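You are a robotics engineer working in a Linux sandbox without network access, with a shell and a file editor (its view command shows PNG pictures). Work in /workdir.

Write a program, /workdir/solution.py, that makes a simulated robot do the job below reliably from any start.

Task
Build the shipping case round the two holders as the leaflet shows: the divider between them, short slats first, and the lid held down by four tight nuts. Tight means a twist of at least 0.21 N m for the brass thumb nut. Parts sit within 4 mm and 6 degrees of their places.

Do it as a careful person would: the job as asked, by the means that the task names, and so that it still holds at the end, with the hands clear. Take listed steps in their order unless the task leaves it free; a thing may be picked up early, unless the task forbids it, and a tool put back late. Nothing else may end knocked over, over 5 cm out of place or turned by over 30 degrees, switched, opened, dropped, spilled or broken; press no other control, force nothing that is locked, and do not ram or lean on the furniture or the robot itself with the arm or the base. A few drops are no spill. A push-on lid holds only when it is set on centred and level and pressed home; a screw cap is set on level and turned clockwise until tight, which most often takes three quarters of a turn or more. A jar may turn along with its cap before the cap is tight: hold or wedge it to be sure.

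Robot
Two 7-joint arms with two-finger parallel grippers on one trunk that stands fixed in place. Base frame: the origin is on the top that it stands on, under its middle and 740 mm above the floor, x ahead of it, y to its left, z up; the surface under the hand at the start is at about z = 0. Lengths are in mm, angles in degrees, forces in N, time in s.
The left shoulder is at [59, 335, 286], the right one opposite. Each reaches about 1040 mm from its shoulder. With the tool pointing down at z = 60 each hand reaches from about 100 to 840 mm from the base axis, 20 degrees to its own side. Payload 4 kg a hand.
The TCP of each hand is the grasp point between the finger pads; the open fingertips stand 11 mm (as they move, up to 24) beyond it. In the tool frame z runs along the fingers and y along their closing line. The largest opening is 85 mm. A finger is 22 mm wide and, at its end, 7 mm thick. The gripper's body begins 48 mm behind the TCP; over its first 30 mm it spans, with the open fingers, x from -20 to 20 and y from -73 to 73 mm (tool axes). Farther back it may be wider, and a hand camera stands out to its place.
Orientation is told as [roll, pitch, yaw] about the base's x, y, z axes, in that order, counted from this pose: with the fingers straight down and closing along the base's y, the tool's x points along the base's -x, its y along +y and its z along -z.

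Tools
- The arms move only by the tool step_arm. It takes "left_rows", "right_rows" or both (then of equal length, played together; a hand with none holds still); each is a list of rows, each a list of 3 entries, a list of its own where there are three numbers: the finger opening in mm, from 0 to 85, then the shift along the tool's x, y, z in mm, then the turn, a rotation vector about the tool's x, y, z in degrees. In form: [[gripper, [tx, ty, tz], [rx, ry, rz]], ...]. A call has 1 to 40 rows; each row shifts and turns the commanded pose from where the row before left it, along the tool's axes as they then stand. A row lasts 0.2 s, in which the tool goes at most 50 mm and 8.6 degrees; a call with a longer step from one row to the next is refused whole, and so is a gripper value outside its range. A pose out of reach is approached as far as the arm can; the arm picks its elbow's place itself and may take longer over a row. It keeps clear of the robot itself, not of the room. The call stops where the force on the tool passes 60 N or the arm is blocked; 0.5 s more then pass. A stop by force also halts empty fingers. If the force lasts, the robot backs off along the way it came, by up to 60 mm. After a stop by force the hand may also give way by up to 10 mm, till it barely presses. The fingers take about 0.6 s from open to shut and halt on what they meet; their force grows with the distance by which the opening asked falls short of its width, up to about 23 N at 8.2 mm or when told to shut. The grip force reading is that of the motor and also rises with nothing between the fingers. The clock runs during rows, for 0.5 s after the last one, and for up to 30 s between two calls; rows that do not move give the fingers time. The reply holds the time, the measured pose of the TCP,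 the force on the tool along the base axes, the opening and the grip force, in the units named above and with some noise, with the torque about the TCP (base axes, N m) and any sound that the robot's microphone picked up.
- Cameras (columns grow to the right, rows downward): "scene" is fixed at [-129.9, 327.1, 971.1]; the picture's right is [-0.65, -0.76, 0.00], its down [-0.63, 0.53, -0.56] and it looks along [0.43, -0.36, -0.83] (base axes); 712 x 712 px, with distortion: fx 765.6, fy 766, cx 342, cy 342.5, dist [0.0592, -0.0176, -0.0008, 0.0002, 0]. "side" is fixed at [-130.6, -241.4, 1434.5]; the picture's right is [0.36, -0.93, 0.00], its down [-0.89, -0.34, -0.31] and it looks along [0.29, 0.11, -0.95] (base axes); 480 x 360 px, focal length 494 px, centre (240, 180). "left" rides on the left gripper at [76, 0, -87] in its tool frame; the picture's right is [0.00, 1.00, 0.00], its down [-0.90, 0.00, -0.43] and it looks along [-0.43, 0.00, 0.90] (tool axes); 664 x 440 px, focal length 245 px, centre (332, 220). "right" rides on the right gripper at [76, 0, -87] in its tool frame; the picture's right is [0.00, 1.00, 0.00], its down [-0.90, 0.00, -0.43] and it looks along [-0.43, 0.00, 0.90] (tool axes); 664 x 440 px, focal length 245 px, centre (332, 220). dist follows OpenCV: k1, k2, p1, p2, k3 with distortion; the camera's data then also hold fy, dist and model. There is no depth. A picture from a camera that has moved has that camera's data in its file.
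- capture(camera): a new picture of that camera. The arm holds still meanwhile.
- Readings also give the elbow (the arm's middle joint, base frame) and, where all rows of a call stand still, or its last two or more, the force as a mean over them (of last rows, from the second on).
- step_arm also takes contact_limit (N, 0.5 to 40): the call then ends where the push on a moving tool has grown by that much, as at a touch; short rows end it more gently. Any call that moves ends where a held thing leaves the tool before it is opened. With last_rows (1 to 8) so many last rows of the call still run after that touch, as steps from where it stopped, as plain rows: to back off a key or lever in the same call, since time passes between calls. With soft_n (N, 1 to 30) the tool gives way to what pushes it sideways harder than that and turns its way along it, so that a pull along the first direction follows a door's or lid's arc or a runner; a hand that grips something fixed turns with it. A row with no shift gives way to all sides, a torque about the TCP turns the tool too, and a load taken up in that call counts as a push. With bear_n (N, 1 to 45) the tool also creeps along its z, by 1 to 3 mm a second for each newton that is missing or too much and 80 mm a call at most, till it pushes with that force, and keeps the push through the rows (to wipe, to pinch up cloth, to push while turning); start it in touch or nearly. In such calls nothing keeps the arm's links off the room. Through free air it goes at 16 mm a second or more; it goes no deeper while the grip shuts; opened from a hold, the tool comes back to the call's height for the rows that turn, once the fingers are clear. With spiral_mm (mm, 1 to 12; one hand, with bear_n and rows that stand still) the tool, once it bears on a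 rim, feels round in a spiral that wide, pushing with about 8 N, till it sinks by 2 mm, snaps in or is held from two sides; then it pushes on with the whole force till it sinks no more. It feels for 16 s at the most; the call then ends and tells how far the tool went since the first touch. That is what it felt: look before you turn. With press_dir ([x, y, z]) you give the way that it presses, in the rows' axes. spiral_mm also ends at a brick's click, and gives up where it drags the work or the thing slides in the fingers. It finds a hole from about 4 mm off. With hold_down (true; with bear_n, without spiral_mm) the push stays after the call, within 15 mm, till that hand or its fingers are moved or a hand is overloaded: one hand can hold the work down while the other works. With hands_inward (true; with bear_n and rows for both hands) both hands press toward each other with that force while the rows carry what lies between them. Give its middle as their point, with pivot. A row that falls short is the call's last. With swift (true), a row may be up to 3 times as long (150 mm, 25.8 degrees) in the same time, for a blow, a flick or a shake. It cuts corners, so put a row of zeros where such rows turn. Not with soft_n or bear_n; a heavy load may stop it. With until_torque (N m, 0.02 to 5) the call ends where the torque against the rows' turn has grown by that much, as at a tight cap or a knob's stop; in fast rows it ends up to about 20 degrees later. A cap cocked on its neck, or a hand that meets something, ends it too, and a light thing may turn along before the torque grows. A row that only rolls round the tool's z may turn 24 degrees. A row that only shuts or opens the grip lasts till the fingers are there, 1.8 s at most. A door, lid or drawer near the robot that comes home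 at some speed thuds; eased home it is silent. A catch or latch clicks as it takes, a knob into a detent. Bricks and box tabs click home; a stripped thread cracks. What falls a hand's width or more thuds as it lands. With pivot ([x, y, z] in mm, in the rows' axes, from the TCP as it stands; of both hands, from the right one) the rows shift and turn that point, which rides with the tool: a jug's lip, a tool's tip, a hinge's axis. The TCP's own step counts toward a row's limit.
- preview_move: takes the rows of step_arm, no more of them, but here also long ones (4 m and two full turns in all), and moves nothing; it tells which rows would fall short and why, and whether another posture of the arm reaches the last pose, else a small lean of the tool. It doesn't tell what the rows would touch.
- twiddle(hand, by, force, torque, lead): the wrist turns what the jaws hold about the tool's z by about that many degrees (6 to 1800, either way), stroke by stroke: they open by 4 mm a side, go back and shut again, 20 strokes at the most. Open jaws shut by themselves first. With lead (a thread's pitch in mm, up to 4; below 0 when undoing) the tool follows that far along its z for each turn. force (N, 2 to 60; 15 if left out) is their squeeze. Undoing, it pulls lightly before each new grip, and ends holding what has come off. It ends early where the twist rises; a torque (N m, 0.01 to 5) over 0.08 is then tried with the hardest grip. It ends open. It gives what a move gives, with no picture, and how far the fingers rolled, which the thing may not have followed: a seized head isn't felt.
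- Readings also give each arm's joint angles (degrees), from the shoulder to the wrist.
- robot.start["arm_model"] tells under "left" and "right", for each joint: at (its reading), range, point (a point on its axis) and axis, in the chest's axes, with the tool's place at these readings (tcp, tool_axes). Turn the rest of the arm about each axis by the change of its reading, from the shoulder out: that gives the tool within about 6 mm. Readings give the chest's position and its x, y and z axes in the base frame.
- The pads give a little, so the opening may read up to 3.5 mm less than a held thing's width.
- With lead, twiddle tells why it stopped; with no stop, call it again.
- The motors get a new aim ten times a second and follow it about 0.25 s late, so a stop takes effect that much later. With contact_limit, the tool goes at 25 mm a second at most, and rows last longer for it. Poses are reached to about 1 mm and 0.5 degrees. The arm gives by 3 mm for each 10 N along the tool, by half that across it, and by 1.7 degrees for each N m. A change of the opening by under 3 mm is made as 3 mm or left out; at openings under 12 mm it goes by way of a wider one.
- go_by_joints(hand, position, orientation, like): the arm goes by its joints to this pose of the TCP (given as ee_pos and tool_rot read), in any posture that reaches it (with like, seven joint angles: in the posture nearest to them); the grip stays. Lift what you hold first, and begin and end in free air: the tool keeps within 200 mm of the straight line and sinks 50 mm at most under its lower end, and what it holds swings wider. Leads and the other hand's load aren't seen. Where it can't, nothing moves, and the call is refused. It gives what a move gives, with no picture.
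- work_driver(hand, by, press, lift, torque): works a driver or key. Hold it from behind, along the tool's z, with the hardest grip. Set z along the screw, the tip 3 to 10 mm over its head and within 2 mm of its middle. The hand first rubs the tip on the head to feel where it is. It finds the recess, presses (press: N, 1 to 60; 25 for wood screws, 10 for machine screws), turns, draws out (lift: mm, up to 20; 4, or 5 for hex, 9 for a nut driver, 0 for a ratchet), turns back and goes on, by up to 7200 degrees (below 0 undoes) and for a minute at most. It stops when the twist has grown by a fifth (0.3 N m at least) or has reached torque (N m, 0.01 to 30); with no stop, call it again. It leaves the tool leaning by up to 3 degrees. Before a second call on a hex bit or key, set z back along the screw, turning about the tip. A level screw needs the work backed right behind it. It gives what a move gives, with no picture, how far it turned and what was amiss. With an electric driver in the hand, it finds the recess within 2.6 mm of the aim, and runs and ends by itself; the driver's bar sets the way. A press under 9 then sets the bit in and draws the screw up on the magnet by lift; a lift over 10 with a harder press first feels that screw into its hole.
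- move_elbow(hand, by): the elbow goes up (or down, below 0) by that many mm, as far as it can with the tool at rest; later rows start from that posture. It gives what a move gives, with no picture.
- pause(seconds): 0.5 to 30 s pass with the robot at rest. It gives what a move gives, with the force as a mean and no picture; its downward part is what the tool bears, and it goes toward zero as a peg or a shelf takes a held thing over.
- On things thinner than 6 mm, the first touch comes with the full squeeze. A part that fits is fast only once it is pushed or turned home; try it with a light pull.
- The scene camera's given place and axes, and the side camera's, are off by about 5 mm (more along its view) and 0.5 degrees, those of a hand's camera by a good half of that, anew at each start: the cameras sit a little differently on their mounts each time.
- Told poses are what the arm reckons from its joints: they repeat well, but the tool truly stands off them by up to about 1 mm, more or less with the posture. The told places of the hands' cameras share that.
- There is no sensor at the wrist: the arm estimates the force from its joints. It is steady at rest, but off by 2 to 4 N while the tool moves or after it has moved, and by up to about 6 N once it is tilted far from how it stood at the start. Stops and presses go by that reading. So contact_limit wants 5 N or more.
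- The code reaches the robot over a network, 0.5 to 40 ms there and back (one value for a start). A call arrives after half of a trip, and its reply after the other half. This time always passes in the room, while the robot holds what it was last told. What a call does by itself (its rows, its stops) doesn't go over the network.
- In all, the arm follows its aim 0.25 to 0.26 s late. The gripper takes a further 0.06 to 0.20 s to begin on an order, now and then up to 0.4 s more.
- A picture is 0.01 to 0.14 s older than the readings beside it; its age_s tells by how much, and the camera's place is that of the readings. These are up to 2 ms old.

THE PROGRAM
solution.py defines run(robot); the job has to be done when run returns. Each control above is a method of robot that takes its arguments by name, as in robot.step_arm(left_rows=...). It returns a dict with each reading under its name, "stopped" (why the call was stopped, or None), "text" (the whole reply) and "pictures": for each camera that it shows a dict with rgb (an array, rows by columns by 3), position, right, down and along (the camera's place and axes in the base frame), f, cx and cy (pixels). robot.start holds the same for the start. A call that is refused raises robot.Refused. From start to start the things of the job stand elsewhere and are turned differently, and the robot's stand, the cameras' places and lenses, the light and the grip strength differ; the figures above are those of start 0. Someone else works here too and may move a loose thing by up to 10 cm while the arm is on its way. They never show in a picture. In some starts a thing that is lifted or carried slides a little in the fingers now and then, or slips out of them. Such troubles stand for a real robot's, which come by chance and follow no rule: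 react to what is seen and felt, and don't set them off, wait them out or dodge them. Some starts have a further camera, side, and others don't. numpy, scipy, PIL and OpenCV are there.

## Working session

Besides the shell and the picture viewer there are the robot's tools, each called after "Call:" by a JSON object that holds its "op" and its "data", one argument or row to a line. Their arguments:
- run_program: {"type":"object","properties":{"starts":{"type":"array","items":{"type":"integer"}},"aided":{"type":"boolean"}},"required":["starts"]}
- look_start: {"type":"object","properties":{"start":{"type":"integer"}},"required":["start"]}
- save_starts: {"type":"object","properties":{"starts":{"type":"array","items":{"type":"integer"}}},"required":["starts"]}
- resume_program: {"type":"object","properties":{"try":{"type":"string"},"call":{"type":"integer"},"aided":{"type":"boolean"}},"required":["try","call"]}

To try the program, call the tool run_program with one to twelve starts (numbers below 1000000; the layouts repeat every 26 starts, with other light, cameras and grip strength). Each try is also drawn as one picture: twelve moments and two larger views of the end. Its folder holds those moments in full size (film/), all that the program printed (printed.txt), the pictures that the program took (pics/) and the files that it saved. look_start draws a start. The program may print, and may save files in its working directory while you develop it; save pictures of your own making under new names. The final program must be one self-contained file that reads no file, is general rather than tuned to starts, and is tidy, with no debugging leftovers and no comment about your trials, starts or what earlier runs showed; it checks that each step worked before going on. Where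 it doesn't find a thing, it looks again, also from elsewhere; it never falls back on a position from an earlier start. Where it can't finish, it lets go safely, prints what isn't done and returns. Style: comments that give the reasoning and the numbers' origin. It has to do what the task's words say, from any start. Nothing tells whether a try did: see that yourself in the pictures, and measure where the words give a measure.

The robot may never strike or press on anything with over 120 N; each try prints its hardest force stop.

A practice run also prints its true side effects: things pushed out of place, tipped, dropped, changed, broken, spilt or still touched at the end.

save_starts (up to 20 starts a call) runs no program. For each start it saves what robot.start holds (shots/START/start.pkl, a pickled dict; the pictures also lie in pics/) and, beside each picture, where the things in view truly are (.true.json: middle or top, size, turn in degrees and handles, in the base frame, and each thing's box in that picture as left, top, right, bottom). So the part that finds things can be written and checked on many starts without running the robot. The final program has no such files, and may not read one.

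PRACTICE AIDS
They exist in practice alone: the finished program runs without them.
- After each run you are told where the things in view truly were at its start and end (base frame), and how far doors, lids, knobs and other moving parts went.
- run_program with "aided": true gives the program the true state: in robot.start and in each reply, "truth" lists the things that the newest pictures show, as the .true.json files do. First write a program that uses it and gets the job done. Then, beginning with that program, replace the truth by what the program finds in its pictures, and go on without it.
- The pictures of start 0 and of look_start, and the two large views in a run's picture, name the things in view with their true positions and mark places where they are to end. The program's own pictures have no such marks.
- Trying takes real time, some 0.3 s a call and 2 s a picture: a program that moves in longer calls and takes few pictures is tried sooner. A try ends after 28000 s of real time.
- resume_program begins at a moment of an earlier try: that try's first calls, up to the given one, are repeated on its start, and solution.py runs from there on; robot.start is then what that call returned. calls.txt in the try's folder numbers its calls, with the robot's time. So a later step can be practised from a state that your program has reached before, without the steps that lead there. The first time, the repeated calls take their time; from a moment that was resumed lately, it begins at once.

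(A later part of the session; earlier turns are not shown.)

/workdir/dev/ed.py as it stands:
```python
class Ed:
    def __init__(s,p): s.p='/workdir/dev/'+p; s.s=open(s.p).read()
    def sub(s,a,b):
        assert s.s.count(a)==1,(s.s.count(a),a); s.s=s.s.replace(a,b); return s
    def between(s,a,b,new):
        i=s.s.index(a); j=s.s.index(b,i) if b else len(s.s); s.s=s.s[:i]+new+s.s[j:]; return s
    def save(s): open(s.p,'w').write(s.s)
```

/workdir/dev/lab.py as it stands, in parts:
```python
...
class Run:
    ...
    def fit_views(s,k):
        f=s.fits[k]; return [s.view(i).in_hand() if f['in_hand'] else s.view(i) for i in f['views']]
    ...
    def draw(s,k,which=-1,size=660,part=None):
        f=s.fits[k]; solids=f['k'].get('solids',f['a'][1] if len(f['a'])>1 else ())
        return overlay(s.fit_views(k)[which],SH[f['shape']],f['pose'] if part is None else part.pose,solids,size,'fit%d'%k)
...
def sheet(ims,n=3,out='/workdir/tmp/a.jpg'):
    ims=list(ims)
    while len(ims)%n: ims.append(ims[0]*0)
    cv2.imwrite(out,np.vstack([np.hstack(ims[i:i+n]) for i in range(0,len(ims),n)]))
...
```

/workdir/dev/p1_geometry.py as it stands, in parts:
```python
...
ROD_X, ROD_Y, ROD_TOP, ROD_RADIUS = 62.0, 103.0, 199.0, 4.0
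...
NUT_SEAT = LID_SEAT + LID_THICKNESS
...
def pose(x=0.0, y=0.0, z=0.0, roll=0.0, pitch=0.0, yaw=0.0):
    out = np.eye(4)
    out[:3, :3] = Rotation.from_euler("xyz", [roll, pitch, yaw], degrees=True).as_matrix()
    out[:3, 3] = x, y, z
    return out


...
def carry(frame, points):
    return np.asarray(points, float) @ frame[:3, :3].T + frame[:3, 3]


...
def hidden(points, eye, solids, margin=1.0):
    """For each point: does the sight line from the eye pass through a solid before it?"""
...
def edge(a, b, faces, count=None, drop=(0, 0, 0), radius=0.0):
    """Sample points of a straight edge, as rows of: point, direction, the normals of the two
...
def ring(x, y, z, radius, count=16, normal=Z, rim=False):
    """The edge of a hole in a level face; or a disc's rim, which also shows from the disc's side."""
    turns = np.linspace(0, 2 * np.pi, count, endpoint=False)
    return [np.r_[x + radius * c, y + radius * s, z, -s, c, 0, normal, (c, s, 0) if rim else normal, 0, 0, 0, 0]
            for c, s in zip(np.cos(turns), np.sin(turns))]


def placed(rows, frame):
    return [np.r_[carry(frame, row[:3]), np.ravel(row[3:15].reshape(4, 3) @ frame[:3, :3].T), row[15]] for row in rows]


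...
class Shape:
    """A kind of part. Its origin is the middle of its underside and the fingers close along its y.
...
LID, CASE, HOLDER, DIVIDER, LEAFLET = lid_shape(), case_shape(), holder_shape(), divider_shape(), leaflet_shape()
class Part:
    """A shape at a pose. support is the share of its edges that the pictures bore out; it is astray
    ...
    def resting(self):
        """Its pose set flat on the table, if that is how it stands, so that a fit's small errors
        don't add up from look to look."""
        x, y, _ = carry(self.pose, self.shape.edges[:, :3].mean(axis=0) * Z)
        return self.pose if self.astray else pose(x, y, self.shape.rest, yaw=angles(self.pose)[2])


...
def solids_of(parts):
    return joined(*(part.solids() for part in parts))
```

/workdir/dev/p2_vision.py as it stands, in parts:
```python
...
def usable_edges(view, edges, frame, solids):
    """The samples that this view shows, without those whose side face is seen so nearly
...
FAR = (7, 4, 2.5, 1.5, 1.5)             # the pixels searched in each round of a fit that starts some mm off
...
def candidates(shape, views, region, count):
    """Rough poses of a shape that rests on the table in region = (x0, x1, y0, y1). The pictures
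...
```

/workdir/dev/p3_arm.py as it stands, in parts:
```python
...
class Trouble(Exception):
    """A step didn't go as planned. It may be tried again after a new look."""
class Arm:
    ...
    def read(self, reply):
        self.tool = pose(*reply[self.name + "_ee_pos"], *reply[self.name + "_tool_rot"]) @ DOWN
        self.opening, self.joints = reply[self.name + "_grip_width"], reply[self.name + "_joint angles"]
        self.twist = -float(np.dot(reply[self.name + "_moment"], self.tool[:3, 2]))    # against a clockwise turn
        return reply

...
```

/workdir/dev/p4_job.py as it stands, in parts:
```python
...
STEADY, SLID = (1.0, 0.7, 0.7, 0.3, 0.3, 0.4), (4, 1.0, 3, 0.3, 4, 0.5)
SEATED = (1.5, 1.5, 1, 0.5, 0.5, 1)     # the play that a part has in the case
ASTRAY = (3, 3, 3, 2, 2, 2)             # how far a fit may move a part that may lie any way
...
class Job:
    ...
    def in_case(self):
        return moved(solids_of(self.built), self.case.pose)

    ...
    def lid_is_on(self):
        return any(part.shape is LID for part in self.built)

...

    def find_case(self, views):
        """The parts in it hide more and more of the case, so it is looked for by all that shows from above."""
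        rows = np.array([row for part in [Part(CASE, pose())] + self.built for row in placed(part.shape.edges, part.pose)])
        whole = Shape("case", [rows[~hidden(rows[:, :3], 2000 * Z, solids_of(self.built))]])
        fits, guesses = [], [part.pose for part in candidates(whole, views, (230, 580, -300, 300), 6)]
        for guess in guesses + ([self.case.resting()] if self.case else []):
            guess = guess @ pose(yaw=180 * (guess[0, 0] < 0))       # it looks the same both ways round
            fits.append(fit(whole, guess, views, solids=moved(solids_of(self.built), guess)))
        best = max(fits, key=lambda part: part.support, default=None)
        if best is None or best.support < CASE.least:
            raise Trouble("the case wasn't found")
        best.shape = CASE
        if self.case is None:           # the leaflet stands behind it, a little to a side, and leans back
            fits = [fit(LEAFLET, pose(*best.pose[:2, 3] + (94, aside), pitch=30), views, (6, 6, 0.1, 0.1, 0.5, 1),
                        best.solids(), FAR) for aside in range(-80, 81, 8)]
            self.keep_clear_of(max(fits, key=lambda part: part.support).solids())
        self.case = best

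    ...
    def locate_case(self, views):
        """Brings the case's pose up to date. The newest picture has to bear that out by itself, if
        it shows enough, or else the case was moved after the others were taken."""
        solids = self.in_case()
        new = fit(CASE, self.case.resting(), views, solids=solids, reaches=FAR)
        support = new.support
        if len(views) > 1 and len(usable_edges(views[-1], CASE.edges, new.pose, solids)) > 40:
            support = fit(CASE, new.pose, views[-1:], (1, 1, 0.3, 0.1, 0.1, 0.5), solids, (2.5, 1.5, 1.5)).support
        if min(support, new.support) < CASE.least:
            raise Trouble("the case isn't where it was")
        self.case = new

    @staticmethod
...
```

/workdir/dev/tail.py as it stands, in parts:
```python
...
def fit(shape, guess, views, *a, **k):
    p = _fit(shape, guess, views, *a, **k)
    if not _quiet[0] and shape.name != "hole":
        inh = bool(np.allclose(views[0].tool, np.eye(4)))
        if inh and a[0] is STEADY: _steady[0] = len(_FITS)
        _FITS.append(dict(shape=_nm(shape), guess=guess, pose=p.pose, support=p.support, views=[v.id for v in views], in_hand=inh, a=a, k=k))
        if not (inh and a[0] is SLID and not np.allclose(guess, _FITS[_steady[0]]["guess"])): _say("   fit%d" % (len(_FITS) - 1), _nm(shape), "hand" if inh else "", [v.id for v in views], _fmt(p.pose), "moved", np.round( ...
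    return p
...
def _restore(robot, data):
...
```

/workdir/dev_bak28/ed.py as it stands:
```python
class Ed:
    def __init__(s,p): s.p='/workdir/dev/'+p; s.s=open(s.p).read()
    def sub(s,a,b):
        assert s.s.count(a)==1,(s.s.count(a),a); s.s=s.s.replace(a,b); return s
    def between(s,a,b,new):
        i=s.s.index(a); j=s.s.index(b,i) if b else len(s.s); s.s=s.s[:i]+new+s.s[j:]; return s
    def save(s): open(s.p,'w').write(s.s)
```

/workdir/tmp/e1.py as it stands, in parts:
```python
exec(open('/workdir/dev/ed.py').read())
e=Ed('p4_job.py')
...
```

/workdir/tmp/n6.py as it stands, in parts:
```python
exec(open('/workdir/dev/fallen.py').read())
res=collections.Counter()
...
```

```bash
cd /workdir && for s in 100 103 104; do echo "=== $s"; W=170 dev/lg 36_$s "case isn't where" 9 0; done; cat runs/036_start104/printed.txt; cat dev/lab.py; cat dev/tail.py
```

```text
=== 100
#848 t1215.2 left {1} [370.9, 499.5, 27.7] [0.1, 0.0, -164.7] F [-0.2, 0.2, 0.3] w 27.6 g34 q [-42, 37, -17, 124, 26, 23, -12]  
#849 t1222.6 left {34} [370.3, 269.2, 244.6] [0.1, 0.0, -164.7] F [-0.2, -1.1, 0.0] w 27.6 g34 q [-15, 7, -29, 112, 4, 61, -30]  
== call 849 real 1903s: insert, 1 steps left, next nut
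   fit443 nut hand [851] (0.3 -0.0 26.9 | 180.0 -0.0 60.0) moved [0.0, 0.0, -0.0, -0.0, 0.0, 0.0] s0.94
   fit444 nut hand [851] (-0.0 -0.2 27.1 | 180.0 -0.7 60.0) moved [-0.3, -0.1, -0.3, -0.0, 0.7, 0.0] s0.94
#852 t1226.1 left {9} [292.7, 144.2, 257.9] [0.0, -0.3, -160.3] F [-0.5, 0.9, 0.8] w 27.6 g33 q [2, 4, -38, 113, 2, 64, -61]  
#855 t1228.6 left {4} [293.1, 93.5, 257.3] [0.0, 0.2, -160.1] F [-1.5, -0.5, 0.0] w 27.6 g34 q [10, 10, -40, 108, 7, 64, -73]  
   fit447 case  [854, 857] (395.8 35.8 0.3 | -0.0 0.0 -5.1) moved [-9.5, -5.1, 0.3, -0.0, 0.0, -5.1] s0.46
   fit448 case  [857] (396.2 36.2 0.3 | -0.0 0.0 -4.8) moved [0.3, 0.3, -0.0, -0.0, 0.0, 0.2] s0.38
!! TROUBLE the case isn't where it was
=== 103
#669 t839.1 left {1} [589.4, 218.0, 26.0] [0.0, -0.2, 39.8] F [1.3, 0.9, 1.3] w 27.6 g27 q [-13, 60, -48, 85, 50, 58, 92]  
#670 t847.8 left {40} [402.3, 112.9, 213.5] [-0.1, 0.3, 39.8] F [0.8, 1.1, -1.1] w 27.6 g27 q [-10, 33, -64, 101, 32, 67, 77]  
#671 t848.7 left {2} [401.8, 113.5, 242.8] [-0.1, 0.3, 39.9] F [-0.3, 0.4, -2.5] w 27.6 g28 q [-11, 31, -66, 98, 29, 71, 79]  
== call 671 real 1442s: insert, 1 steps left, next nut
   fit402 nut hand [673] (0.0 -0.0 25.4 | 179.9 -0.1 -140.0) moved [0.3, 0.2, 0.3, -0.0, -0.0, 0.0] s0.85
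   fit403 nut hand [673] (-0.1 -0.2 25.4 | 179.9 0.7 -140.0) moved [0.5, 0.2, 0.4, -0.0, -0.9, -0.0] s0.85
#674 t851.4 left {5} [390.8, 38.2, 256.7] [-0.1, -0.4, 39.0] F [1.0, 1.1, -0.6] w 27.6 g28 q [3, 33, -62, 89, 31, 76, 72]  
#677 t853.8 left {4} [442.0, 38.6, 256.3] [0.2, -0.5, 38.7] F [-0.1, 0.6, -1.4] w 27.6 g27 q [4, 38, -60, 81, 33, 80, 76]  
   fit406 case  [676, 679] (402.8 -118.8 0.0 | 0.0 0.0 -1.2) moved [1.7, -3.3, 0.0, 0.0, 0.0, 0.0] s0.29
!! TROUBLE the case isn't where it was
--
#713 t920.4 left {40} [400.6, 110.4, 214.9] [0.2, 0.2, 80.2] F [0.8, 0.6, -2.8] w 27.2 g27 q [-8, 31, -60, 100, 29, 66, 39]  
#714 t921.3 left {2} [401.6, 110.6, 243.7] [0.2, 0.2, 80.2] F [-0.2, 0.9, -1.3] w 27.2 g28 q [-9, 29, -61, 97, 26, 70, 41]  
== call 714 real 1547s: insert, 1 steps left, next nut
   fit411 nut hand [716] (-0.7 0.2 25.6 | -179.9 0.0 -100.0) moved [-0.1, 0.5, 0.6, -0.0, -0.0, -0.0] s0.96
   fit412 nut hand [716] (-0.2 0.2 25.0 | -179.9 0.0 -100.0) moved [-0.2, 0.0, 1.2, -0.0, 0.0, 0.0] s0.96
#717 t924.2 left {5} [341.3, 87.2, 256.7] [0.1, 0.1, 78.6] F [0.8, 1.7, -1.4] w 27.2 g28 q [-6, 23, -64, 101, 22, 70, 37]  
#720 t926.7 left {4} [341.5, 36.6, 256.6] [-0.2, 0.4, 78.7] F [0.2, 1.8, -1.1] w 27.2 g28 q [4, 28, -62, 96, 26, 72, 30]  
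   fit415 case  [719, 722] (390.6 -122.3 -0.2 | -0.1 -0.0 -6.6) moved [-10.0, -5.6, -0.2, -0.1, -0.0, -5.2] s0.36
   fit416 case  [722] (391.0 -122.7 -0.1 | -0.1 -0.0 -6.7) moved [0.5, -0.3, 0.0, 0.0, 0.0, -0.1] s0.35
!! TROUBLE the case isn't where it was
=== 104
   fit400 nut hand [712] (-0.3 -0.0 24.7 | 180.0 -0.3 -20.0) moved [-0.4, 0.2, 0.4, -0.0, 0.4, 0.0] s0.93
#713 t962.9 left {5} [416.8, 43.0, 256.2] [0.0, -0.1, 160.1] F [-0.8, -0.4, 0.0] w 27.2 g20 q [27, 24, -17, 87, 7, 70, -25]  
#716 t965.4 left {4} [368.1, 43.6, 257.6] [0.0, 0.0, 160.2] F [-1.5, 0.2, 0.2] w 27.2 g21 q [30, 19, -18, 94, 6, 68, -29]  
   fit403 case  [715, 718] (399.9 -117.1 -0.1 | -1.6 0.3 -1.2) moved [-5.9, -7.4, -0.1, -1.6, 0.3, -1.4] s0.43
   fit404 case  [718] (400.3 -117.0 -0.1 | -1.6 0.3 -1.1) moved [0.4, 0.2, -0.0, -0.0, 0.0, 0.1] s0.54
#719 t968.4 left {7} [465.8, -8.9, 238.6] [1.6, 0.5, 158.7] F [0.7, 1.6, -1.1] w 27.2 g21 q [30, 33, -16, 75, 8, 72, -24]  
   fit405 nut hand [721] (-0.1 -0.0 24.6 | 180.0 0.0 -20.0) moved [0.1, -0.0, 0.2, 0.0, 0.0, -0.0] s0.89
   fit406 nut hand [721] (0.8 -0.1 23.6 | 180.0 0.6 -20.0) moved [1.0, -0.3, 1.2, 0.0, -0.6, 0.0] s0.89
   fit409 case  [715, 718, 721] (398.1 -115.8 -1.6 | -0.8 -0.2 -2.2) moved [-2.2, -1.5, -1.6, -0.8, -0.2, -1.0] s0.38
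!! TROUBLE the case isn't where it was
--
   fit433 nut  [785, 782] (527.2 217.7 0.6 | 0.0 -0.0 0.0) moved [0.0, 0.2, 0.6, 0.0, -0.0, 0.0] s0.92
#786 t1063.9 left {1} [527.4, 216.8, 26.8] [0.0, -0.3, 20.2] F [-0.4, -0.2, 1.2] w 27.6 g21 q [-13, 54, -44, 98, 48, 49, 106]  
#787 t1072.0 left {38} [405.7, 119.3, 244.5] [-0.2, 0.0, 20.1] F [-0.3, 0.4, -1.7] w 27.6 g20 q [-11, 29, -62, 98, 27, 70, 102]  
== call 787 real 1691s: insert, 1 steps left, next nut
   fit434 nut hand [789] (0.0 0.0 26.1 | 179.9 -0.2 -160.0) moved [0.0, 0.0, 0.1, 0.0, -0.0, -0.0] s0.98
   fit435 nut hand [789] (-0.5 -0.1 26.5 | 179.9 0.7 -160.0) moved [0.5, 0.1, -0.3, 0.0, -1.0, 0.0] s0.98
#790 t1075.0 left {6} [393.3, 43.3, 257.7] [-0.1, -0.5, 20.1] F [1.0, 0.1, -1.1] w 27.6 g21 q [4, 32, -59, 90, 28, 74, 93]  
#793 t1077.6 left {4} [442.8, 42.7, 257.7] [0.3, -0.2, 20.1] F [1.2, 0.4, -0.8] w 27.6 g21 q [5, 37, -58, 81, 31, 79, 97]  
   fit438 case  [792, 795] (405.2 -118.2 -0.5 | -1.5 -0.7 -1.1) moved [-0.3, -8.6, -0.5, -1.5, -0.7, -1.3] s0.32
!! TROUBLE the case isn't where it was
--
#848 t1160.5 left {1, cl16} [343.1, -7.8, 226.9] [1.6, 1.0, 160.3] F [-0.9, 0.0, -0.5] w 26.0 g20 q [27, 24, -31, 95, 13, 63, -42]  
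#849 t1161.2 left {1} [342.9, -7.6, 242.2] [1.6, 0.9, 160.3] F [0.6, -0.2, -1.5] w 26.0 g21 q [27, 24, -32, 93, 12, 65, -42]  
== call 849 real 1841s: insert, 1 steps left, next nut
   fit458 nut hand [851] (-0.1 0.1 25.8 | -180.0 0.1 -20.0) moved [0.1, -0.1, 0.1, 0.0, 0.0, -0.0] s1.00
   fit459 nut hand [851] (0.3 0.1 25.4 | 180.0 -0.0 -20.0) moved [0.4, -0.2, 0.6, 0.0, 0.1, -0.0] s1.00
#852 t1163.9 left {4} [292.9, -7.7, 254.7] [1.7, 0.6, 159.9] F [-0.9, -0.4, 1.7] w 26.0 g20 q [30, 19, -33, 97, 10, 66, -45]  
#855 t1166.3 left {4} [293.0, 43.5, 254.4] [1.4, 0.4, 160.0] F [-1.9, 1.2, 0.0] w 26.0 g21 q [23, 14, -33, 104, 7, 64, -38]  
   fit462 case  [854, 857] (405.5 -112.0 0.0 | -0.1 0.0 -0.1) moved [0.2, 2.8, 0.0, -0.1, 0.0, -0.0] s0.37
   fit463 case  [857] (405.4 -111.5 0.0 | -0.1 -0.0 -0.1) moved [-0.1, 0.5, -0.0, -0.0, -0.0, -0.1] s0.31
!! TROUBLE the case isn't where it was
Looking again: the short slat isn't where it was.
Looking again: the short slat slipped out of the fingers.
Looking again: the case isn't where it was.
Looking again: the case isn't where it was.
Looking again: the case isn't where it was.
The case is built and its four nuts are tight.
end: real 2055 s, robot 1293 s, 932 calls, 0 steps left
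"""offline helpers: R=Run(8); R.view(id), R.show([fit numbers])"""
import pickle,glob,json,sys,time
exec(''.join(open('/workdir/dev/'+f).read() for f in ('p1_geometry.py','p2_vision.py','p3_arm.py','p4_job.py')))
np.set_printoptions(suppress=True,precision=2,linewidth=200)
SH={s.name:s for s in list(globals().values()) if isinstance(s,Shape)}
SH.update(nut1=NUT_SHAPES[1],nut2=NUT_SHAPES[2])
def fmt(T): return "(%.1f %.1f %.1f | %.1f %.1f %.1f)" % (*T[:3, 3], *angles(T))
class Run:
    def __init__(s,n):
        n,_,st=str(n).partition('_'); s.dir=glob.glob(f'/workdir/runs/{int(n):03d}_start'+(st or '*'))[0]; d=pickle.load(open(s.dir+'/log.pkl','rb'))
        s.fits,s.states=d['fits'],d['states']; s.views={v['id']:v for v in d['views']}
        s.mounts={}
        for v in d['views']: s.mounts[v['hand']]=v['mount']
        s.files=sorted(glob.glob(s.dir+'/pics/*.png'),key=lambda f:int(f.split('/')[-1].split('_')[0]))
        s.files=[f for f in s.files if not f.split('/')[-1].startswith('000')][-len(s.views):]
        s.file=dict(zip(sorted(s.views),s.files))
    def view(s,i,mount=None):
        v=s.views[i]; T=v['told']
        pic=dict(rgb=cv2.imread(s.file[i])[...,::-1],f=245.,cx=332.,cy=220.,position=T[:3,3],right=T[:3,0],down=T[:3,1],along=T[:3,2])
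        w=View(pic,v['holder'],s.mounts[v['hand']] if mount is None else mount,v['opening'],v['load']); w.id=i; w.rgb=pic['rgb']; return w
    def fit_views(s,k):
        f=s.fits[k]; return [s.view(i).in_hand() if f['in_hand'] else s.view(i) for i in f['views']]
    def refit(s,k,**kw):
        f=s.fits[k]; return fit(SH[f['shape']],f['guess'],s.fit_views(k),*f['a'],**{**f['k'],**kw})
    def draw(s,k,which=-1,size=660,part=None):
        f=s.fits[k]; solids=f['k'].get('solids',f['a'][1] if len(f['a'])>1 else ())
        return overlay(s.fit_views(k)[which],SH[f['shape']],f['pose'] if part is None else part.pose,solids,size,'fit%d'%k)
def overlay(v,shape,T,solids=(),size=660,tag=''):
    rows=usable_edges(v,shape.edges,T,solids)
    if not len(rows): return cv2.resize(v.rgb[...,::-1],(size,size))
    _,px,n=trace(v,rows,T); off,st=find_steps(v,px,n,1.5)
    c=(px.min(0)+px.max(0))/2; h=max((px.max(0)-px.min(0)).max()/2+15,40); z=size/2/h
    M=np.array([[z,0,size/2-z*c[0]],[0,z,size/2-z*c[1]]]); im=cv2.warpAffine(np.ascontiguousarray(v.rgb[...,::-1]),M,(size,size),flags=cv2.INTER_CUBIC)
    for p,o,t in zip(px,off,st):
        q=M@np.r_[p,1]; cv2.circle(im,tuple(int(a*16) for a in q),24,(0,255,0) if t>5 and abs(o)<.7 else (0,0,255) if t>5 else (255,0,0),-1,cv2.LINE_AA,4)
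    cv2.putText(im,'%s v%d'%(tag,v.id),(5,20),0,.6,(0,255,255),2); return im
def sheet(ims,n=3,out='/workdir/tmp/a.jpg'):
    ims=list(ims)
    while len(ims)%n: ims.append(ims[0]*0)
    cv2.imwrite(out,np.vstack([np.hstack(ims[i:i+n]) for i in range(0,len(ims),n)]))
if __name__=='__main__':
    R=Run(sys.argv[1])
    if sys.argv[2]=='v':
        ims=[]
        for i in map(int,sys.argv[3:]):
            im=cv2.imread(R.file[i]); cv2.putText(im,str(i),(5,25),0,.8,(0,0,255),2); ims.append(im)
        sheet(ims,min(3,len(ims)) if len(ims)!=4 else 2)
    else: sheet([R.draw(*map(int,k.split(':'))) for k in sys.argv[2:]],min(3,len(sys.argv)-2))


# ================================================================ debugging (dev builds only)
import pickle, time, traceback, os, base64
_LOG = open("log.txt", "w"); _FITS = []; _VIEWS = []; _T0 = time.time()
_SHAPES = {s.name: s for s in globals().values() if isinstance(s, Shape)}
_SHAPES.update(nut1=NUT_SHAPES[1], nut2=NUT_SHAPES[2]); _KEY = {id(s): k for k, s in _SHAPES.items()}
def _nm(s): return _KEY.get(id(s), s.name)
def _say(*a):
    print(*a, file=_LOG); _LOG.flush()
def _fmt(T, tool=False):
    return "(%.1f %.1f %.1f | %.1f %.1f %.1f)" % (*T[:3, 3], *angles(T @ DOWN if tool else T))

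class _Proxy:
    def __init__(s, robot, n):
        s._r, s.n, s.start, s.Refused, s.t = robot, n, robot.start, robot.Refused, 0
    def __getattr__(s, name):
        def call(**kw):
            s.n += 1; t0 = time.time()
            try: out = getattr(s._r, name)(**kw)
            except s.Refused as e: _say("#%d REFUSED %s" % (s.n, name), str(e)[:300]); raise
            if name in ("capture", "pause"): return out
            if name == "preview_move": _say("#%d preview" % s.n, out["text"][:600]); return out
            h = kw.get("hand") or ("left" if "left_rows" in kw else "right")
            s.t = out["time"]
            extra = [l for l in out["text"].split("\n") if l.startswith("heard") or (name != "step_arm" and not l.startswith(("left", "right", "chest", "time")))]
            _say("#%d t%.1f r%.1f %s %s" % (s.n, s.t, time.time() - t0, name, h), {k: (len(v) if k.endswith("rows") else np.round(v, 1).tolist() if isinstance(v, list) else v) for k, v in kw.items() if k != "hand"}, out[h + "_ee_pos"], out[h + "_tool_rot"],
                 "F", out[h + "_ft_force"], "M", out[h + "_moment"], "w", out[h + "_grip_width"], "g%.0f" % out[h + "_gripper_force"], "q", np.round(out[h + "_joint angles"]).astype(int).tolist(), (out["stopped"] or "")[:150], extra or "")
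            return out
        return call

_look = Arm.look
def _look2(self):
    v = _look(self); v.id = self.robot.n
    _VIEWS.append(dict(id=v.id, hand=self.name, told=v.told, holder=self.holder, mount=self.mount.copy(), opening=v.opening, load=v.load))
    return v
Arm.look = _look2
_fit = fit; _quiet = [0]; _steady = [0]
def fit(shape, guess, views, *a, **k):
    p = _fit(shape, guess, views, *a, **k)
    if not _quiet[0] and shape.name != "hole":
        inh = bool(np.allclose(views[0].tool, np.eye(4)))
        if inh and a[0] is STEADY: _steady[0] = len(_FITS)
        _FITS.append(dict(shape=_nm(shape), guess=guess, pose=p.pose, support=p.support, views=[v.id for v in views], in_hand=inh, a=a, k=k))
        if not (inh and a[0] is SLID and not np.allclose(guess, _FITS[_steady[0]]["guess"])): _say("   fit%d" % (len(_FITS) - 1), _nm(shape), "hand" if inh else "", [v.id for v in views], _fmt(p.pose), "moved", np.round(untwist(inverse(guess) @ p.pose), 1).tolist(), "s%.2f" % p.support)
    return p
_detect = detect
def detect(shape, *a, **k):
    _quiet[0] += 1; t = time.time()
    try: ps = _detect(shape, *a, **k)
    finally: _quiet[0] -= 1
    _say("   detect", shape[0].shape.name if shape else "nothing", "%.1fs" % (time.time() - t), *[_nm(p.shape)[3:4].strip("rgdi") + _fmt(p.pose) + "s%.2f" % p.support for p in ps])
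    return ps
_detect_astray = detect_astray
def detect_astray(shape, *a, **k):
    _quiet[0] += 1; t = time.time()
    try: ps = _detect_astray(shape, *a, **k)
    finally: _quiet[0] -= 1
    _say("   astray", shape.name, "%.1fs" % (time.time() - t), *[_fmt(p.pose) + "s%.2f" % p.support for p in ps])
    return ps
_plan = Job.plan
def _plan2(self, step):
    t = time.time(); p = _plan(self, step)
    _say("   plan %.1fs cost %.1f" % (time.time() - t, p.cost), p.arm.name, _nm(p.part.shape), "ASTRAY" if p.part.astray else "", _fmt(p.part.pose), "tool", _fmt(p.part.pose @ p.grasp, True), "w%.0f o%.0f" % (p.width, p.opening),
         "MEET " + _fmt(p.meeting[0], True) + _fmt(p.meeting[0] @ inverse(p.grasp) @ p.meeting[1], True) if p.meeting else "")
    return p
Job.plan = _plan2
_in_place = Job.in_place
def _in_place2(self, step, views, *a):
    _quiet[0] += len(views) > 1
    try: r = _in_place(self, step, views, *a)
    finally: _quiet[0] -= len(views) > 1
    if len(views) > 1: _say("   in_place", step.shape.name, r)
    return r
Job.in_place = _in_place2
_calibrate = calibrate
def calibrate(views):
    m = _calibrate(views); _say("   calibrate", np.round(m[0], 2), m[1]); return m
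_find_case = Job.find_case
def _find_case2(self, views):
    _quiet[0] += 1
    try: _find_case(self, views)
    finally: _quiet[0] -= 1
    _say("   case", _fmt(self.case.pose), "s%.2f" % self.case.support)
Job.find_case = _find_case2
_misfit = Job.misfit
def _misfit2(self, *a):
    m = _misfit(self, *a); _say("   misfit %.2f" % m[0], np.round(m[1], 1)); return m
Job.misfit = _misfit2
_ll = Job.locate_load
def _ll2(self, arm):
    v = _ll(arm)
    if not np.allclose(arm.load.pose, _FITS[_steady[0]]["pose"]): _say("   SLID to", _fmt(arm.load.pose), "s%.2f" % arm.load.support)
    return v
Job.locate_load = _ll2
_tinit = Trouble.__init__
def _tinit2(self, *a):
    _tinit(self, *a); _say("!! TROUBLE", *a)
Trouble.__init__ = _tinit2

def _pp(p): return p and (p.shape.name, p.pose, p.support)
def _up(p): return p and Part(_SHAPES[p[0]], p[1], p[2])
class _P(pickle.Pickler):
    def persistent_id(s, o):
        if isinstance(o, Shape): return "S" + _nm(o)
        if isinstance(o, _Proxy): return "robot"
    def reducer_override(s, o):
        if type(o).__name__ in ("Job", "Arm", "Part", "Step", "Tightening") and not isinstance(o, type): return (dict, (), None, None, iter([("__c", type(o).__name__), *vars(o).items()]))
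        return NotImplemented
def _dump(job):
    import io; f = io.BytesIO(); _P(f).dump(job); return f.getvalue()
def _restore(robot, data):
    import io
    class U(pickle.Unpickler):
        def persistent_load(s, k): return robot if k == "robot" else _SHAPES[k[1:]]
    memo = {}
    def build(o):
        if isinstance(o, list): return [build(x) for x in o]
        if isinstance(o, dict) and "__c" in o:
            if id(o) not in memo:
                c = globals()[o["__c"]]; memo[id(o)] = n = c.__new__(c); vars(n).update({k: build(v) for k, v in o.items() if k != "__c"})
            return memo[id(o)]
        return o
    raw = U(io.BytesIO(data)).load(); job = build(raw); job.setbacks = 0
    if robot:
        for arm in job.arms: arm.read(robot.start)
    return job
_STATES = {}
def _mark(job, what):
    n = job.arms[0].robot.n; _STATES[n] = _dump(job)
    _say("== call %d real %.0fs:" % (n, time.time() - _T0), what)
def _marked(name):
    f = getattr(Job, name)
    def g(self, *a, **k):
        _mark(self, "%s, %d steps left, next %s" % (name, len(self.steps), getattr(self.steps[0].shape, "name", "tighten") if self.steps else "")); return f(self, *a, **k)
    setattr(Job, name, g)
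for _n in ("put_in", "survey", "insert", "tighten", "hand_over"):
    if hasattr(Job, _n): _marked(_n)

_RESUME = None
def experiment(job): job.run()
#EXPERIMENT
def run(robot):
    job = None
    try:
        if _RESUME:
            n, d = pickle.loads(base64.b64decode(_RESUME)); proxy = _Proxy(robot, n); job = _restore(proxy, d)
        else:
            proxy = _Proxy(robot, 0); job = Job(proxy)
        experiment(job)
    except Exception:
        traceback.print_exc(); _say(traceback.format_exc())
    finally:
        if job: _mark(job, "end")
        pickle.dump(dict(fits=_FITS, views=_VIEWS, states=_STATES), open("log.pkl", "wb"))
        print("end: real %.0f s, robot %.0f s, %d calls, %d steps left" % (time.time() - _T0, proxy.t, proxy.n, len(job.steps)))
```

View /workdir/runs/036_start104/film.png

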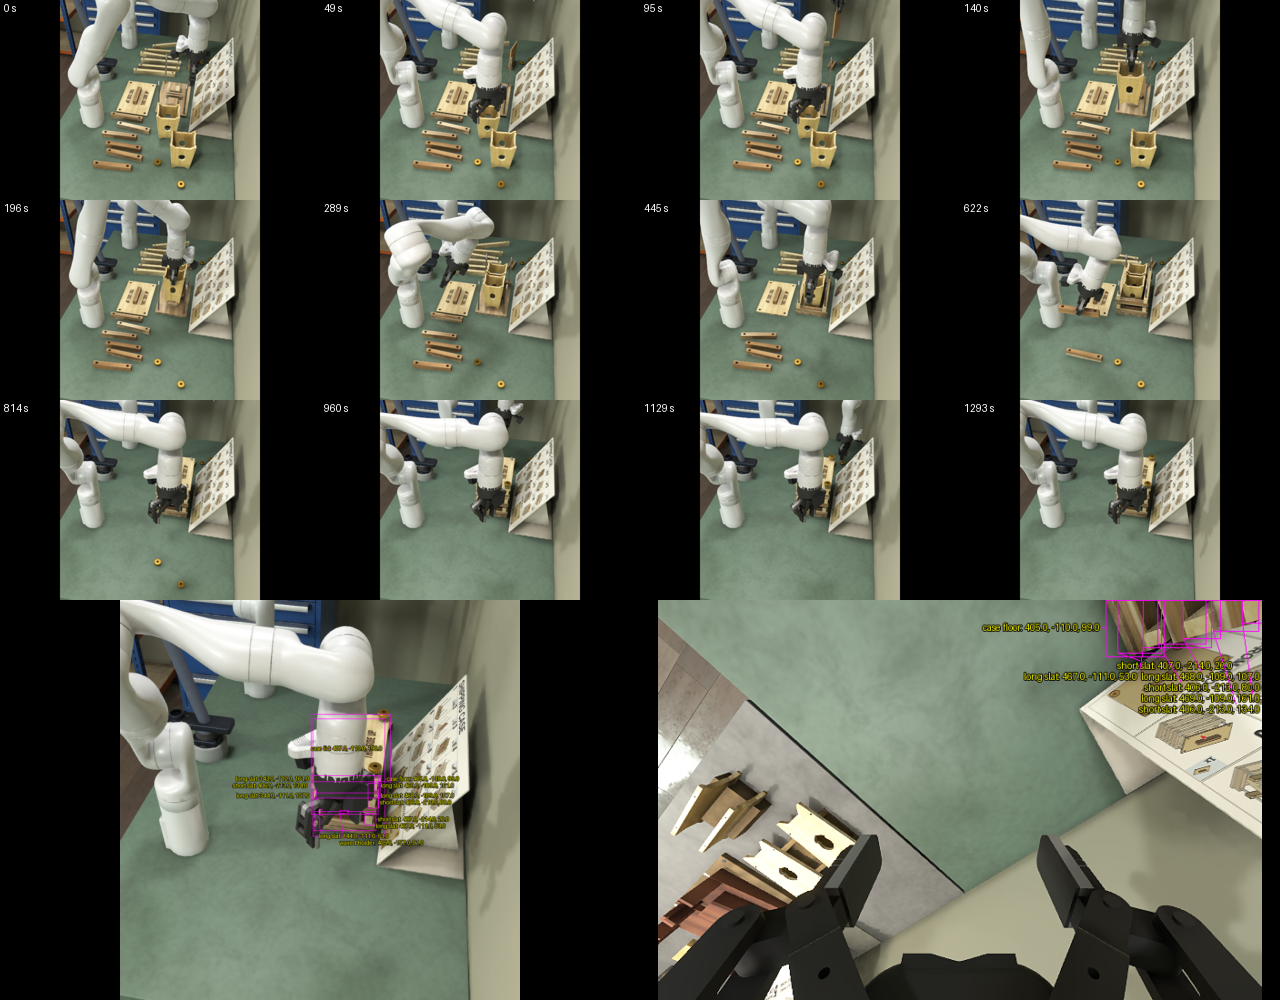

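```bash
cd /workdir && python3 - <<'E'
exec(open('dev/lab.py').read().split("if __name__")[0])
ims=[]
for r,k in (('36_100',447),('36_103',415),('36_104',403)):
    R=Run(r); ims+= [R.draw(k,0,520),R.draw(k,1,520)]
sheet([ims[i] for i in (0,2,4,1,3,5)],3)
E
```

```text
(no output)
```

View /workdir/tmp/a.jpg

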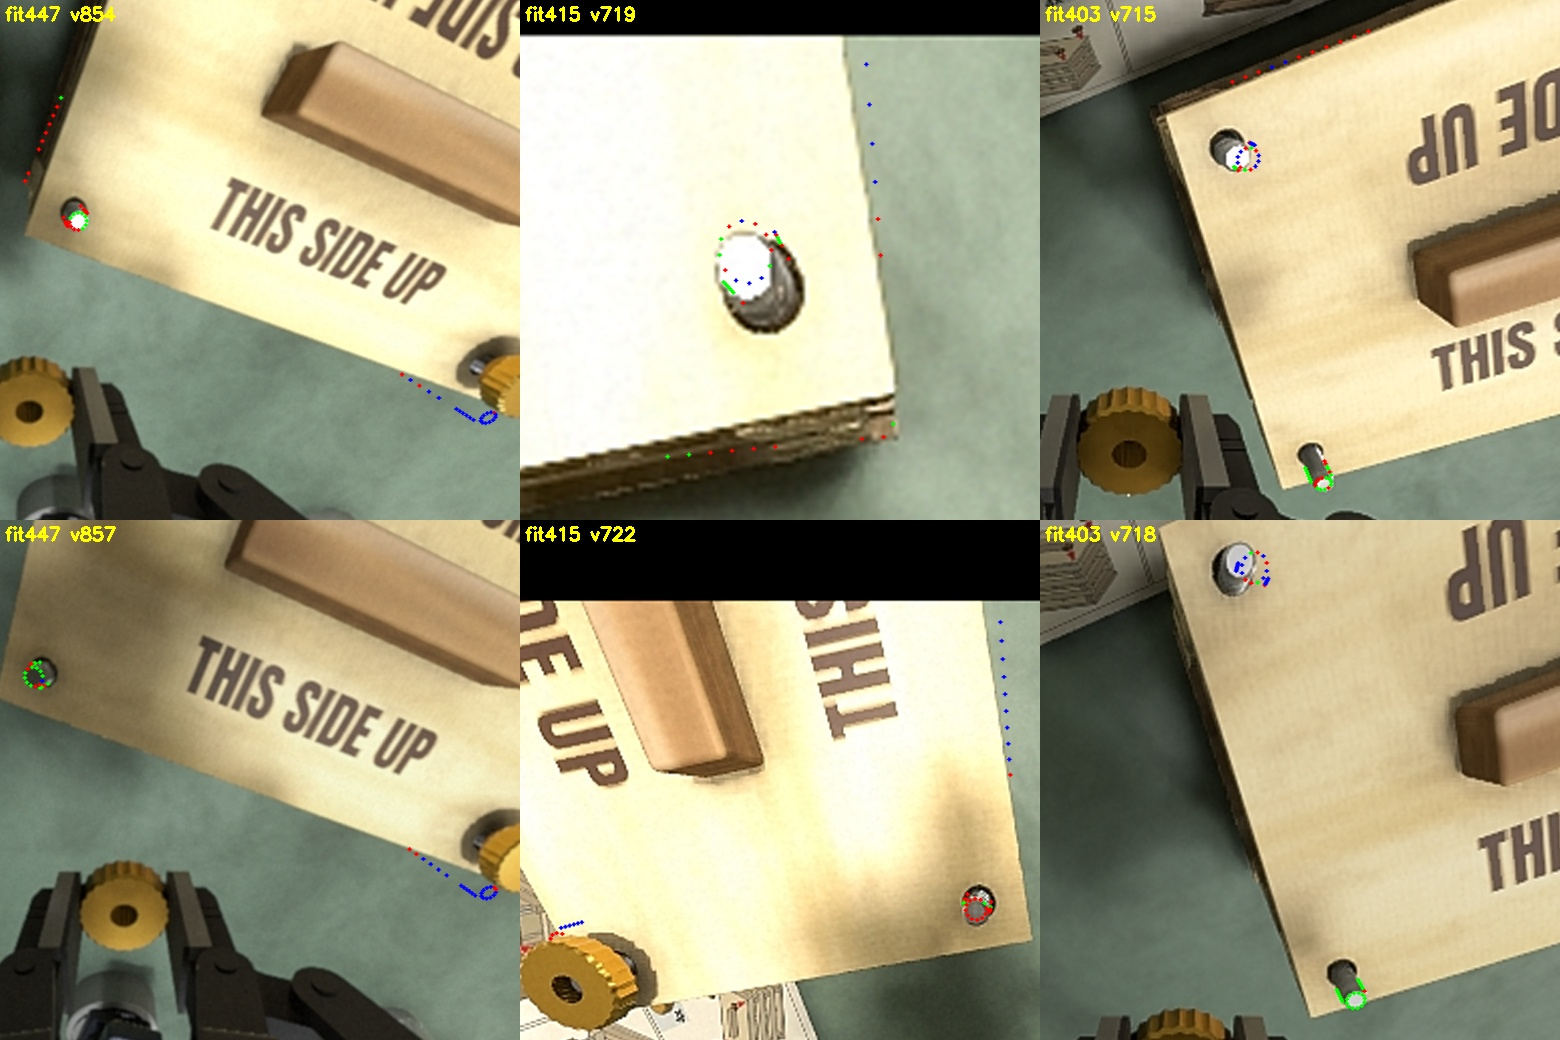

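```bash
cd /workdir && python3 - <<'E'
exec(open('/workdir/dev/ed.py').read())
e=Ed('p4_job.py')
e.sub('''    def find_case(self, views):
        """The parts in it hide more and more of the case, so it is looked for by all that shows from above."""
        rows = np.array([row for part in [Part(CASE, pose())] + self.built for row in placed(part.shape.edges, part.pose)])
        whole = Shape("case", [rows[~hidden(rows[:, :3], 2000 * Z, solids_of(self.built))]])
        fits, guesses = [], [part.pose for part in candidates(whole, views, (230, 580, -300, 300), 6)]
''','''    def outline(self):
        """The parts in it hide more and more of the case, so it is looked for by all that shows from above."""
        rows = np.array([row for part in [Part(CASE, pose())] + self.built for row in placed(part.shape.edges, part.pose)])
        return Shape("case", [rows[~hidden(rows[:, :3], 2000 * Z, solids_of(self.built))]])

    def find_case(self, views):
        whole, fits = self.outline(), []
        guesses = [part.pose for part in candidates(whole, views, (230, 580, -300, 300), 6)]
''')
e.sub('''        it shows enough, or else the case was moved after the others were taken."""
        solids = self.in_case()
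        new = fit(CASE, self.case.resting(), views, solids=solids, reaches=FAR)
        support = new.support
        if len(views) > 1 and len(usable_edges(views[-1], CASE.edges, new.pose, solids)) > 40:
            support = fit(CASE, new.pose, views[-1:], (1, 1, 0.3, 0.1, 0.1, 0.5), solids, (2.5, 1.5, 1.5)).support
        if min(support, new.support) < CASE.least:
            raise Trouble("the case isn't where it was")
        self.case = new
''','''        it shows enough, or else the case was moved after the others were taken. Once the lid is on,
        only the rods' tips are left of its own edges: enough to take up the lid's play, but no more."""
        solids, shape = self.in_case(), self.outline() if self.lid_is_on() else CASE
        new = fit(shape, self.case.resting(), views, solids=solids, reaches=FAR)
        support = new.support
        if len(views) > 1 and len(usable_edges(views[-1], shape.edges, new.pose, solids)) > 40:
            support = fit(shape, new.pose, views[-1:], NEARLY, solids, (2.5, 1.5, 1.5)).support
        if min(support, new.support) < CASE.least:
            raise Trouble("the case isn't where it was")
        self.case = new if shape is CASE else fit(CASE, new.pose, views, NEARLY, solids, (2.5, 1.5, 1.5))
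''')
e.sub('''SEATED = (1.5''','''NEARLY = (1, 1, 0.3, 0.1, 0.1, 0.5)     # how far a fit may move the case once it is nearly right
SEATED = (1.5''')
e.save()
E
cat dev/fallen.py | head -40; ls runs | grep -E "^0(2[5-9]|3[0-5])"
```

```text
exec(open('/workdir/dev/lab.py').read().split("if __name__")[0])
import io,re
_tail=open('/workdir/dev/tail.py').read()
_SHAPES=SH
exec(_tail[_tail.index('def _restore'):_tail.index('_STATES = {}')])
def cases(run=23,starts=(0,1,3,4,5,6,8,9)):
    for s in starts:
        R=Run(f'{run}_{s}'); L=open(R.dir+'/log.txt').read().split('\n'); shape=None; first=None
        for l in L:
            m=re.match(r'!! TROUBLE the (.*) slipped',l)
            if m: shape=m.group(1)
            m=re.match(r'== call (\d+) .*: survey,',l)
            if m: first=int(m.group(1))
            m=re.match(r'== call (\d+) .*: surveyed',l)
            if m and shape:
                n=int(m.group(1)); yield R,s,n,SH[shape],[i for i in sorted(R.views) if first<i<=n]; shape=None
025_start10
025_start17
025_start18
025_start19
025_start2
025_start20
025_start21
025_start22
025_start23
025_start24
025_start28
025_start7
026_start7
027_start7
028_start22
028_start25
028_start7
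028_start9
029_start27
029_start31
029_start37
029_start39
029_start41
029_start42
029_start43
029_start44
030_start31
031_start31
032_start31
032_start37
032_start39
032_start42
033_start31
033_start57
034_start39
035_start39
```

```bash
cd /workdir && cat > tmp/k1.py <<'E'
exec(open('/workdir/dev/fallen.py').read().split('def cases')[0])
TIP=Shape('tip',[ring(0,0,ROD_TOP,ROD_RADIUS-1,12)+[r for s in (-1,1) for r in edge((0,0,NUT_SEAT+3),(0,0,ROD_TOP-1),(Z,Z),6,radius=s*ROD_RADIUS)]])
for name in sys.argv[1:]:
    R=Run(name); L=open(R.dir+'/log.txt').read().split('\n'); job=None
    for l in L:
        m=re.match(r'== call (\d+) .*: (\w+),.*next (.*)',l)
        if m:
            job=_restore(None,R.states[int(m.group(1))]) if m.group(2)=='insert' and m.group(3)=='nut' else None
        m=re.match(r'   fit(\d+) case  \[(.*?)\]',l)
        if m and job:
            f=R.fits[int(m.group(1))]
            if f['a']: continue
            views=R.fit_views(int(m.group(1))); rod=job.steps[0].seat[:3,3]*(1,1,0)+(0,0,ROD_TOP)
            g=job.case.resting(); w=fit(job.outline(),g,views,solids=job.in_case(),reaches=FAR)
            try: job.locate_case(views); ok='ok'
            except Trouble: ok='TROUBLE'
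            new=carry(job.case.pose,rod); old=carry(f['pose'],rod); wh=carry(w.pose,rod)
            ref=max((fit(TIP,pose(*new[:2]+d),views,(2,2,0.3,.01,.01,.01),job.in_case(),(2.5,1.5,1.5)) for d in ((0,0),(1,0),(-1,0),(0,1),(0,-1))),key=lambda p:p.support)
            r=ref.pose[:2,3]
            print(name,m.group(1),len(views),ok,'whole s%.2f'%w.support,'rods s%.2f old s%.2f'%(job.case.support,f['support']),'ref s%.2f'%ref.support,'err whole %.2f new %.2f old %.2f'%tuple(np.linalg.norm(p[:2]-r) for p in (wh,new,old)),flush=True)
E
(python3 tmp/k1.py 36_100 36_103 36_104 36_101 36_102 36_105 28_22 28_25 > tmp/k1a.txt 2>&1 & python3 tmp/k1.py 36_106 36_107 36_108 36_109 36_110 36_111 28_7 28_9 > tmp/k1b.txt 2>&1; wait); cat tmp/k1a.txt tmp/k1b.txt | awk '$3==3 || $4!="ok"' 
```

```text
36_100 399 3 ok whole s0.84 rods s0.82 old s0.78 ref s0.93 err whole 0.43 new 0.25 old 0.30
36_100 419 3 ok whole s0.83 rods s0.76 old s0.75 ref s0.63 err whole 0.37 new 0.03 old 0.07
36_100 462 3 ok whole s0.78 rods s0.62 old s0.60 ref s0.68 err whole 1.09 new 0.83 old 0.89
36_103 351 3 ok whole s0.78 rods s0.88 old s0.82 ref s0.85 err whole 0.30 new 0.06 old 0.32
36_103 371 3 ok whole s0.84 rods s0.86 old s0.86 ref s0.98 err whole 0.14 new 0.07 old 0.08
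36_103 392 3 ok whole s0.81 rods s0.76 old s0.81 ref s0.86 err whole 0.17 new 0.12 old 0.14
36_103 430 3 ok whole s0.72 rods s0.61 old s0.55 ref s0.62 err whole 0.33 new 0.20 old 0.18
36_104 369 3 ok whole s0.69 rods s0.78 old s0.82 ref s0.77 err whole 1.33 new 0.10 old 0.16
36_104 389 3 ok whole s0.66 rods s0.77 old s0.80 ref s0.73 err whole 1.39 new 0.30 old 0.26
36_104 409 3 ok whole s0.65 rods s0.85 old s0.38 ref s0.77 err whole 0.98 new 0.08 old 6.76
36_104 424 3 ok whole s0.68 rods s0.53 old s0.73 ref s0.73 err whole 1.62 new 1.28 old 0.20
36_104 453 3 ok whole s0.64 rods s0.78 old s0.55 ref s0.67 err whole 0.51 new 0.13 old 1.73
36_104 478 3 ok whole s0.60 rods s0.71 old s0.73 ref s0.68 err whole 0.45 new 0.23 old 0.12
36_101 353 3 ok whole s0.76 rods s0.80 old s0.80 ref s0.81 err whole 0.92 new 0.28 old 0.28
36_101 373 3 ok whole s0.78 rods s0.72 old s0.75 ref s0.98 err whole 0.20 new 0.05 old 0.20
36_101 393 3 ok whole s0.81 rods s0.80 old s0.81 ref s0.67 err whole 0.42 new 0.24 old 0.18
36_101 412 3 ok whole s0.76 rods s0.57 old s0.59 ref s0.64 err whole 0.63 new 0.06 old 0.10
36_102 353 3 ok whole s0.68 rods s0.68 old s0.68 ref s0.76 err whole 0.64 new 0.53 old 0.46
36_102 373 3 ok whole s0.76 rods s0.70 old s0.68 ref s0.92 err whole 0.84 new 0.03 old 0.01
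36_102 393 3 ok whole s0.68 rods s0.75 old s0.72 ref s0.73 err whole 0.61 new 0.35 old 0.41
36_102 412 3 ok whole s0.72 rods s0.42 old s0.63 ref s0.57 err whole 1.83 new 1.17 old 1.19
36_105 353 3 ok whole s0.67 rods s0.83 old s0.83 ref s0.93 err whole 1.67 new 0.32 old 0.27
36_105 377 3 ok whole s0.71 rods s0.62 old s0.62 ref s0.67 err whole 0.72 new 0.03 old 0.02
36_105 397 3 ok whole s0.71 rods s0.64 old s0.74 ref s0.65 err whole 1.46 new 1.16 old 0.26
36_105 433 3 ok whole s0.70 rods s0.75 old s0.76 ref s0.71 err whole 1.28 new 0.10 old 0.03
28_22 390 3 ok whole s0.62 rods s0.75 old s0.84 ref s0.93 err whole 0.89 new 0.13 old 0.22
28_22 417 3 ok whole s0.67 rods s0.73 old s0.80 ref s0.93 err whole 0.52 new 0.11 old 0.05
28_22 443 3 ok whole s0.76 rods s0.85 old s0.85 ref s0.84 err whole 0.44 new 0.30 old 0.35
28_22 469 3 ok whole s0.68 rods s0.86 old s0.89 ref s0.80 err whole 0.11 new 0.11 old 0.13
28_25 386 3 ok whole s0.69 rods s0.74 old s0.75 ref s0.88 err whole 1.21 new 0.36 old 0.38
28_25 412 3 ok whole s0.77 rods s0.84 old s0.82 ref s1.00 err whole 0.33 new 0.39 old 0.38
28_25 438 3 ok whole s0.70 rods s0.79 old s0.81 ref s0.73 err whole 1.27 new 0.72 old 0.84
36_106 352 3 ok whole s0.78 rods s0.78 old s0.74 ref s0.63 err whole 1.38 new 1.47 old 1.49
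36_106 372 3 ok whole s0.81 rods s0.77 old s0.77 ref s0.88 err whole 0.65 new 1.08 old 0.88
36_106 392 3 ok whole s0.79 rods s0.82 old s0.81 ref s0.79 err whole 0.29 new 0.10 old 0.05
36_106 411 3 ok whole s0.74 rods s0.61 old s0.58 ref s0.65 err whole 0.13 new 0.06 old 0.02
36_107 370 3 ok whole s0.72 rods s0.72 old s0.75 ref s0.75 err whole 0.16 new 0.04 old 0.01
36_107 390 3 ok whole s0.68 rods s0.78 old s0.79 ref s0.72 err whole 1.50 new 0.39 old 0.18
36_107 409 3 ok whole s0.73 rods s0.61 old s0.67 ref s0.80 err whole 0.80 new 0.07 old 0.06
36_108 351 3 ok whole s0.76 rods s0.89 old s0.86 ref s0.80 err whole 0.95 new 0.07 old 0.11
36_108 371 3 ok whole s0.77 rods s0.79 old s0.80 ref s0.93 err whole 0.26 new 0.16 old 0.20
36_108 391 3 ok whole s0.80 rods s0.77 old s0.73 ref s0.68 err whole 0.77 new 0.52 old 0.57
36_108 410 3 ok whole s0.80 rods s0.64 old s0.62 ref s0.63 err whole 0.06 new 0.12 old 0.06
36_109 386 3 ok whole s0.69 rods s0.75 old s0.76 ref s0.81 err whole 0.36 new 0.02 old 0.14
36_109 406 3 ok whole s0.72 rods s0.77 old s0.81 ref s1.00 err whole 0.55 new 0.25 old 0.42
36_109 426 3 ok whole s0.69 rods s0.76 old s0.78 ref s0.87 err whole 1.29 new 0.06 old 0.01
36_109 445 3 ok whole s0.63 rods s0.30 old s0.80 ref s0.81 err whole 1.71 new 1.71 old 0.03
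36_110 373 3 ok whole s0.82 rods s0.86 old s0.84 ref s0.98 err whole 0.72 new 0.55 old 0.57
36_110 393 3 ok whole s0.80 rods s0.71 old s0.65 ref s0.76 err whole 0.64 new 0.79 old 0.91
36_110 412 3 ok whole s0.78 rods s0.60 old s0.53 ref s0.66 err whole 0.40 new 0.09 old 0.09
36_111 351 3 ok whole s0.72 rods s0.82 old s0.80 ref s0.78 err whole 1.39 new 0.36 old 0.33
36_111 371 3 ok whole s0.82 rods s0.84 old s0.85 ref s1.00 err whole 0.51 new 0.14 old 0.18
36_111 392 3 ok whole s0.77 rods s0.80 old s0.79 ref s0.73 err whole 0.59 new 0.34 old 0.28
36_111 411 3 ok whole s0.74 rods s0.64 old s0.47 ref s0.60 err whole 0.58 new 0.09 old 1.49
28_7 355 3 ok whole s0.67 rods s0.80 old s0.79 ref s0.74 err whole 0.17 new 0.14 old 0.14
28_7 382 3 ok whole s0.66 rods s0.85 old s0.85 ref s0.92 err whole 0.20 new 0.17 old 0.17
28_7 409 3 ok whole s0.61 rods s0.72 old s0.78 ref s0.72 err whole 0.80 new 0.63 old 0.54
28_7 435 3 ok whole s0.66 rods s0.75 old s0.75 ref s0.70 err whole 1.31 new 1.33 old 1.27
28_9 356 3 ok whole s0.71 rods s0.66 old s0.67 ref s0.96 err whole 0.11 new 0.00 old 0.03
28_9 382 3 ok whole s0.65 rods s0.70 old s0.72 ref s0.63 err whole 0.76 new 0.05 old 0.14
28_9 408 3 ok whole s0.79 rods s0.68 old s0.82 ref s0.80 err whole 0.49 new 0.07 old 0.09
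28_9 434 3 ok whole s0.61 rods s0.63 old s0.63 ref s0.56 err whole 0.93 new 0.80 old 1.08
```

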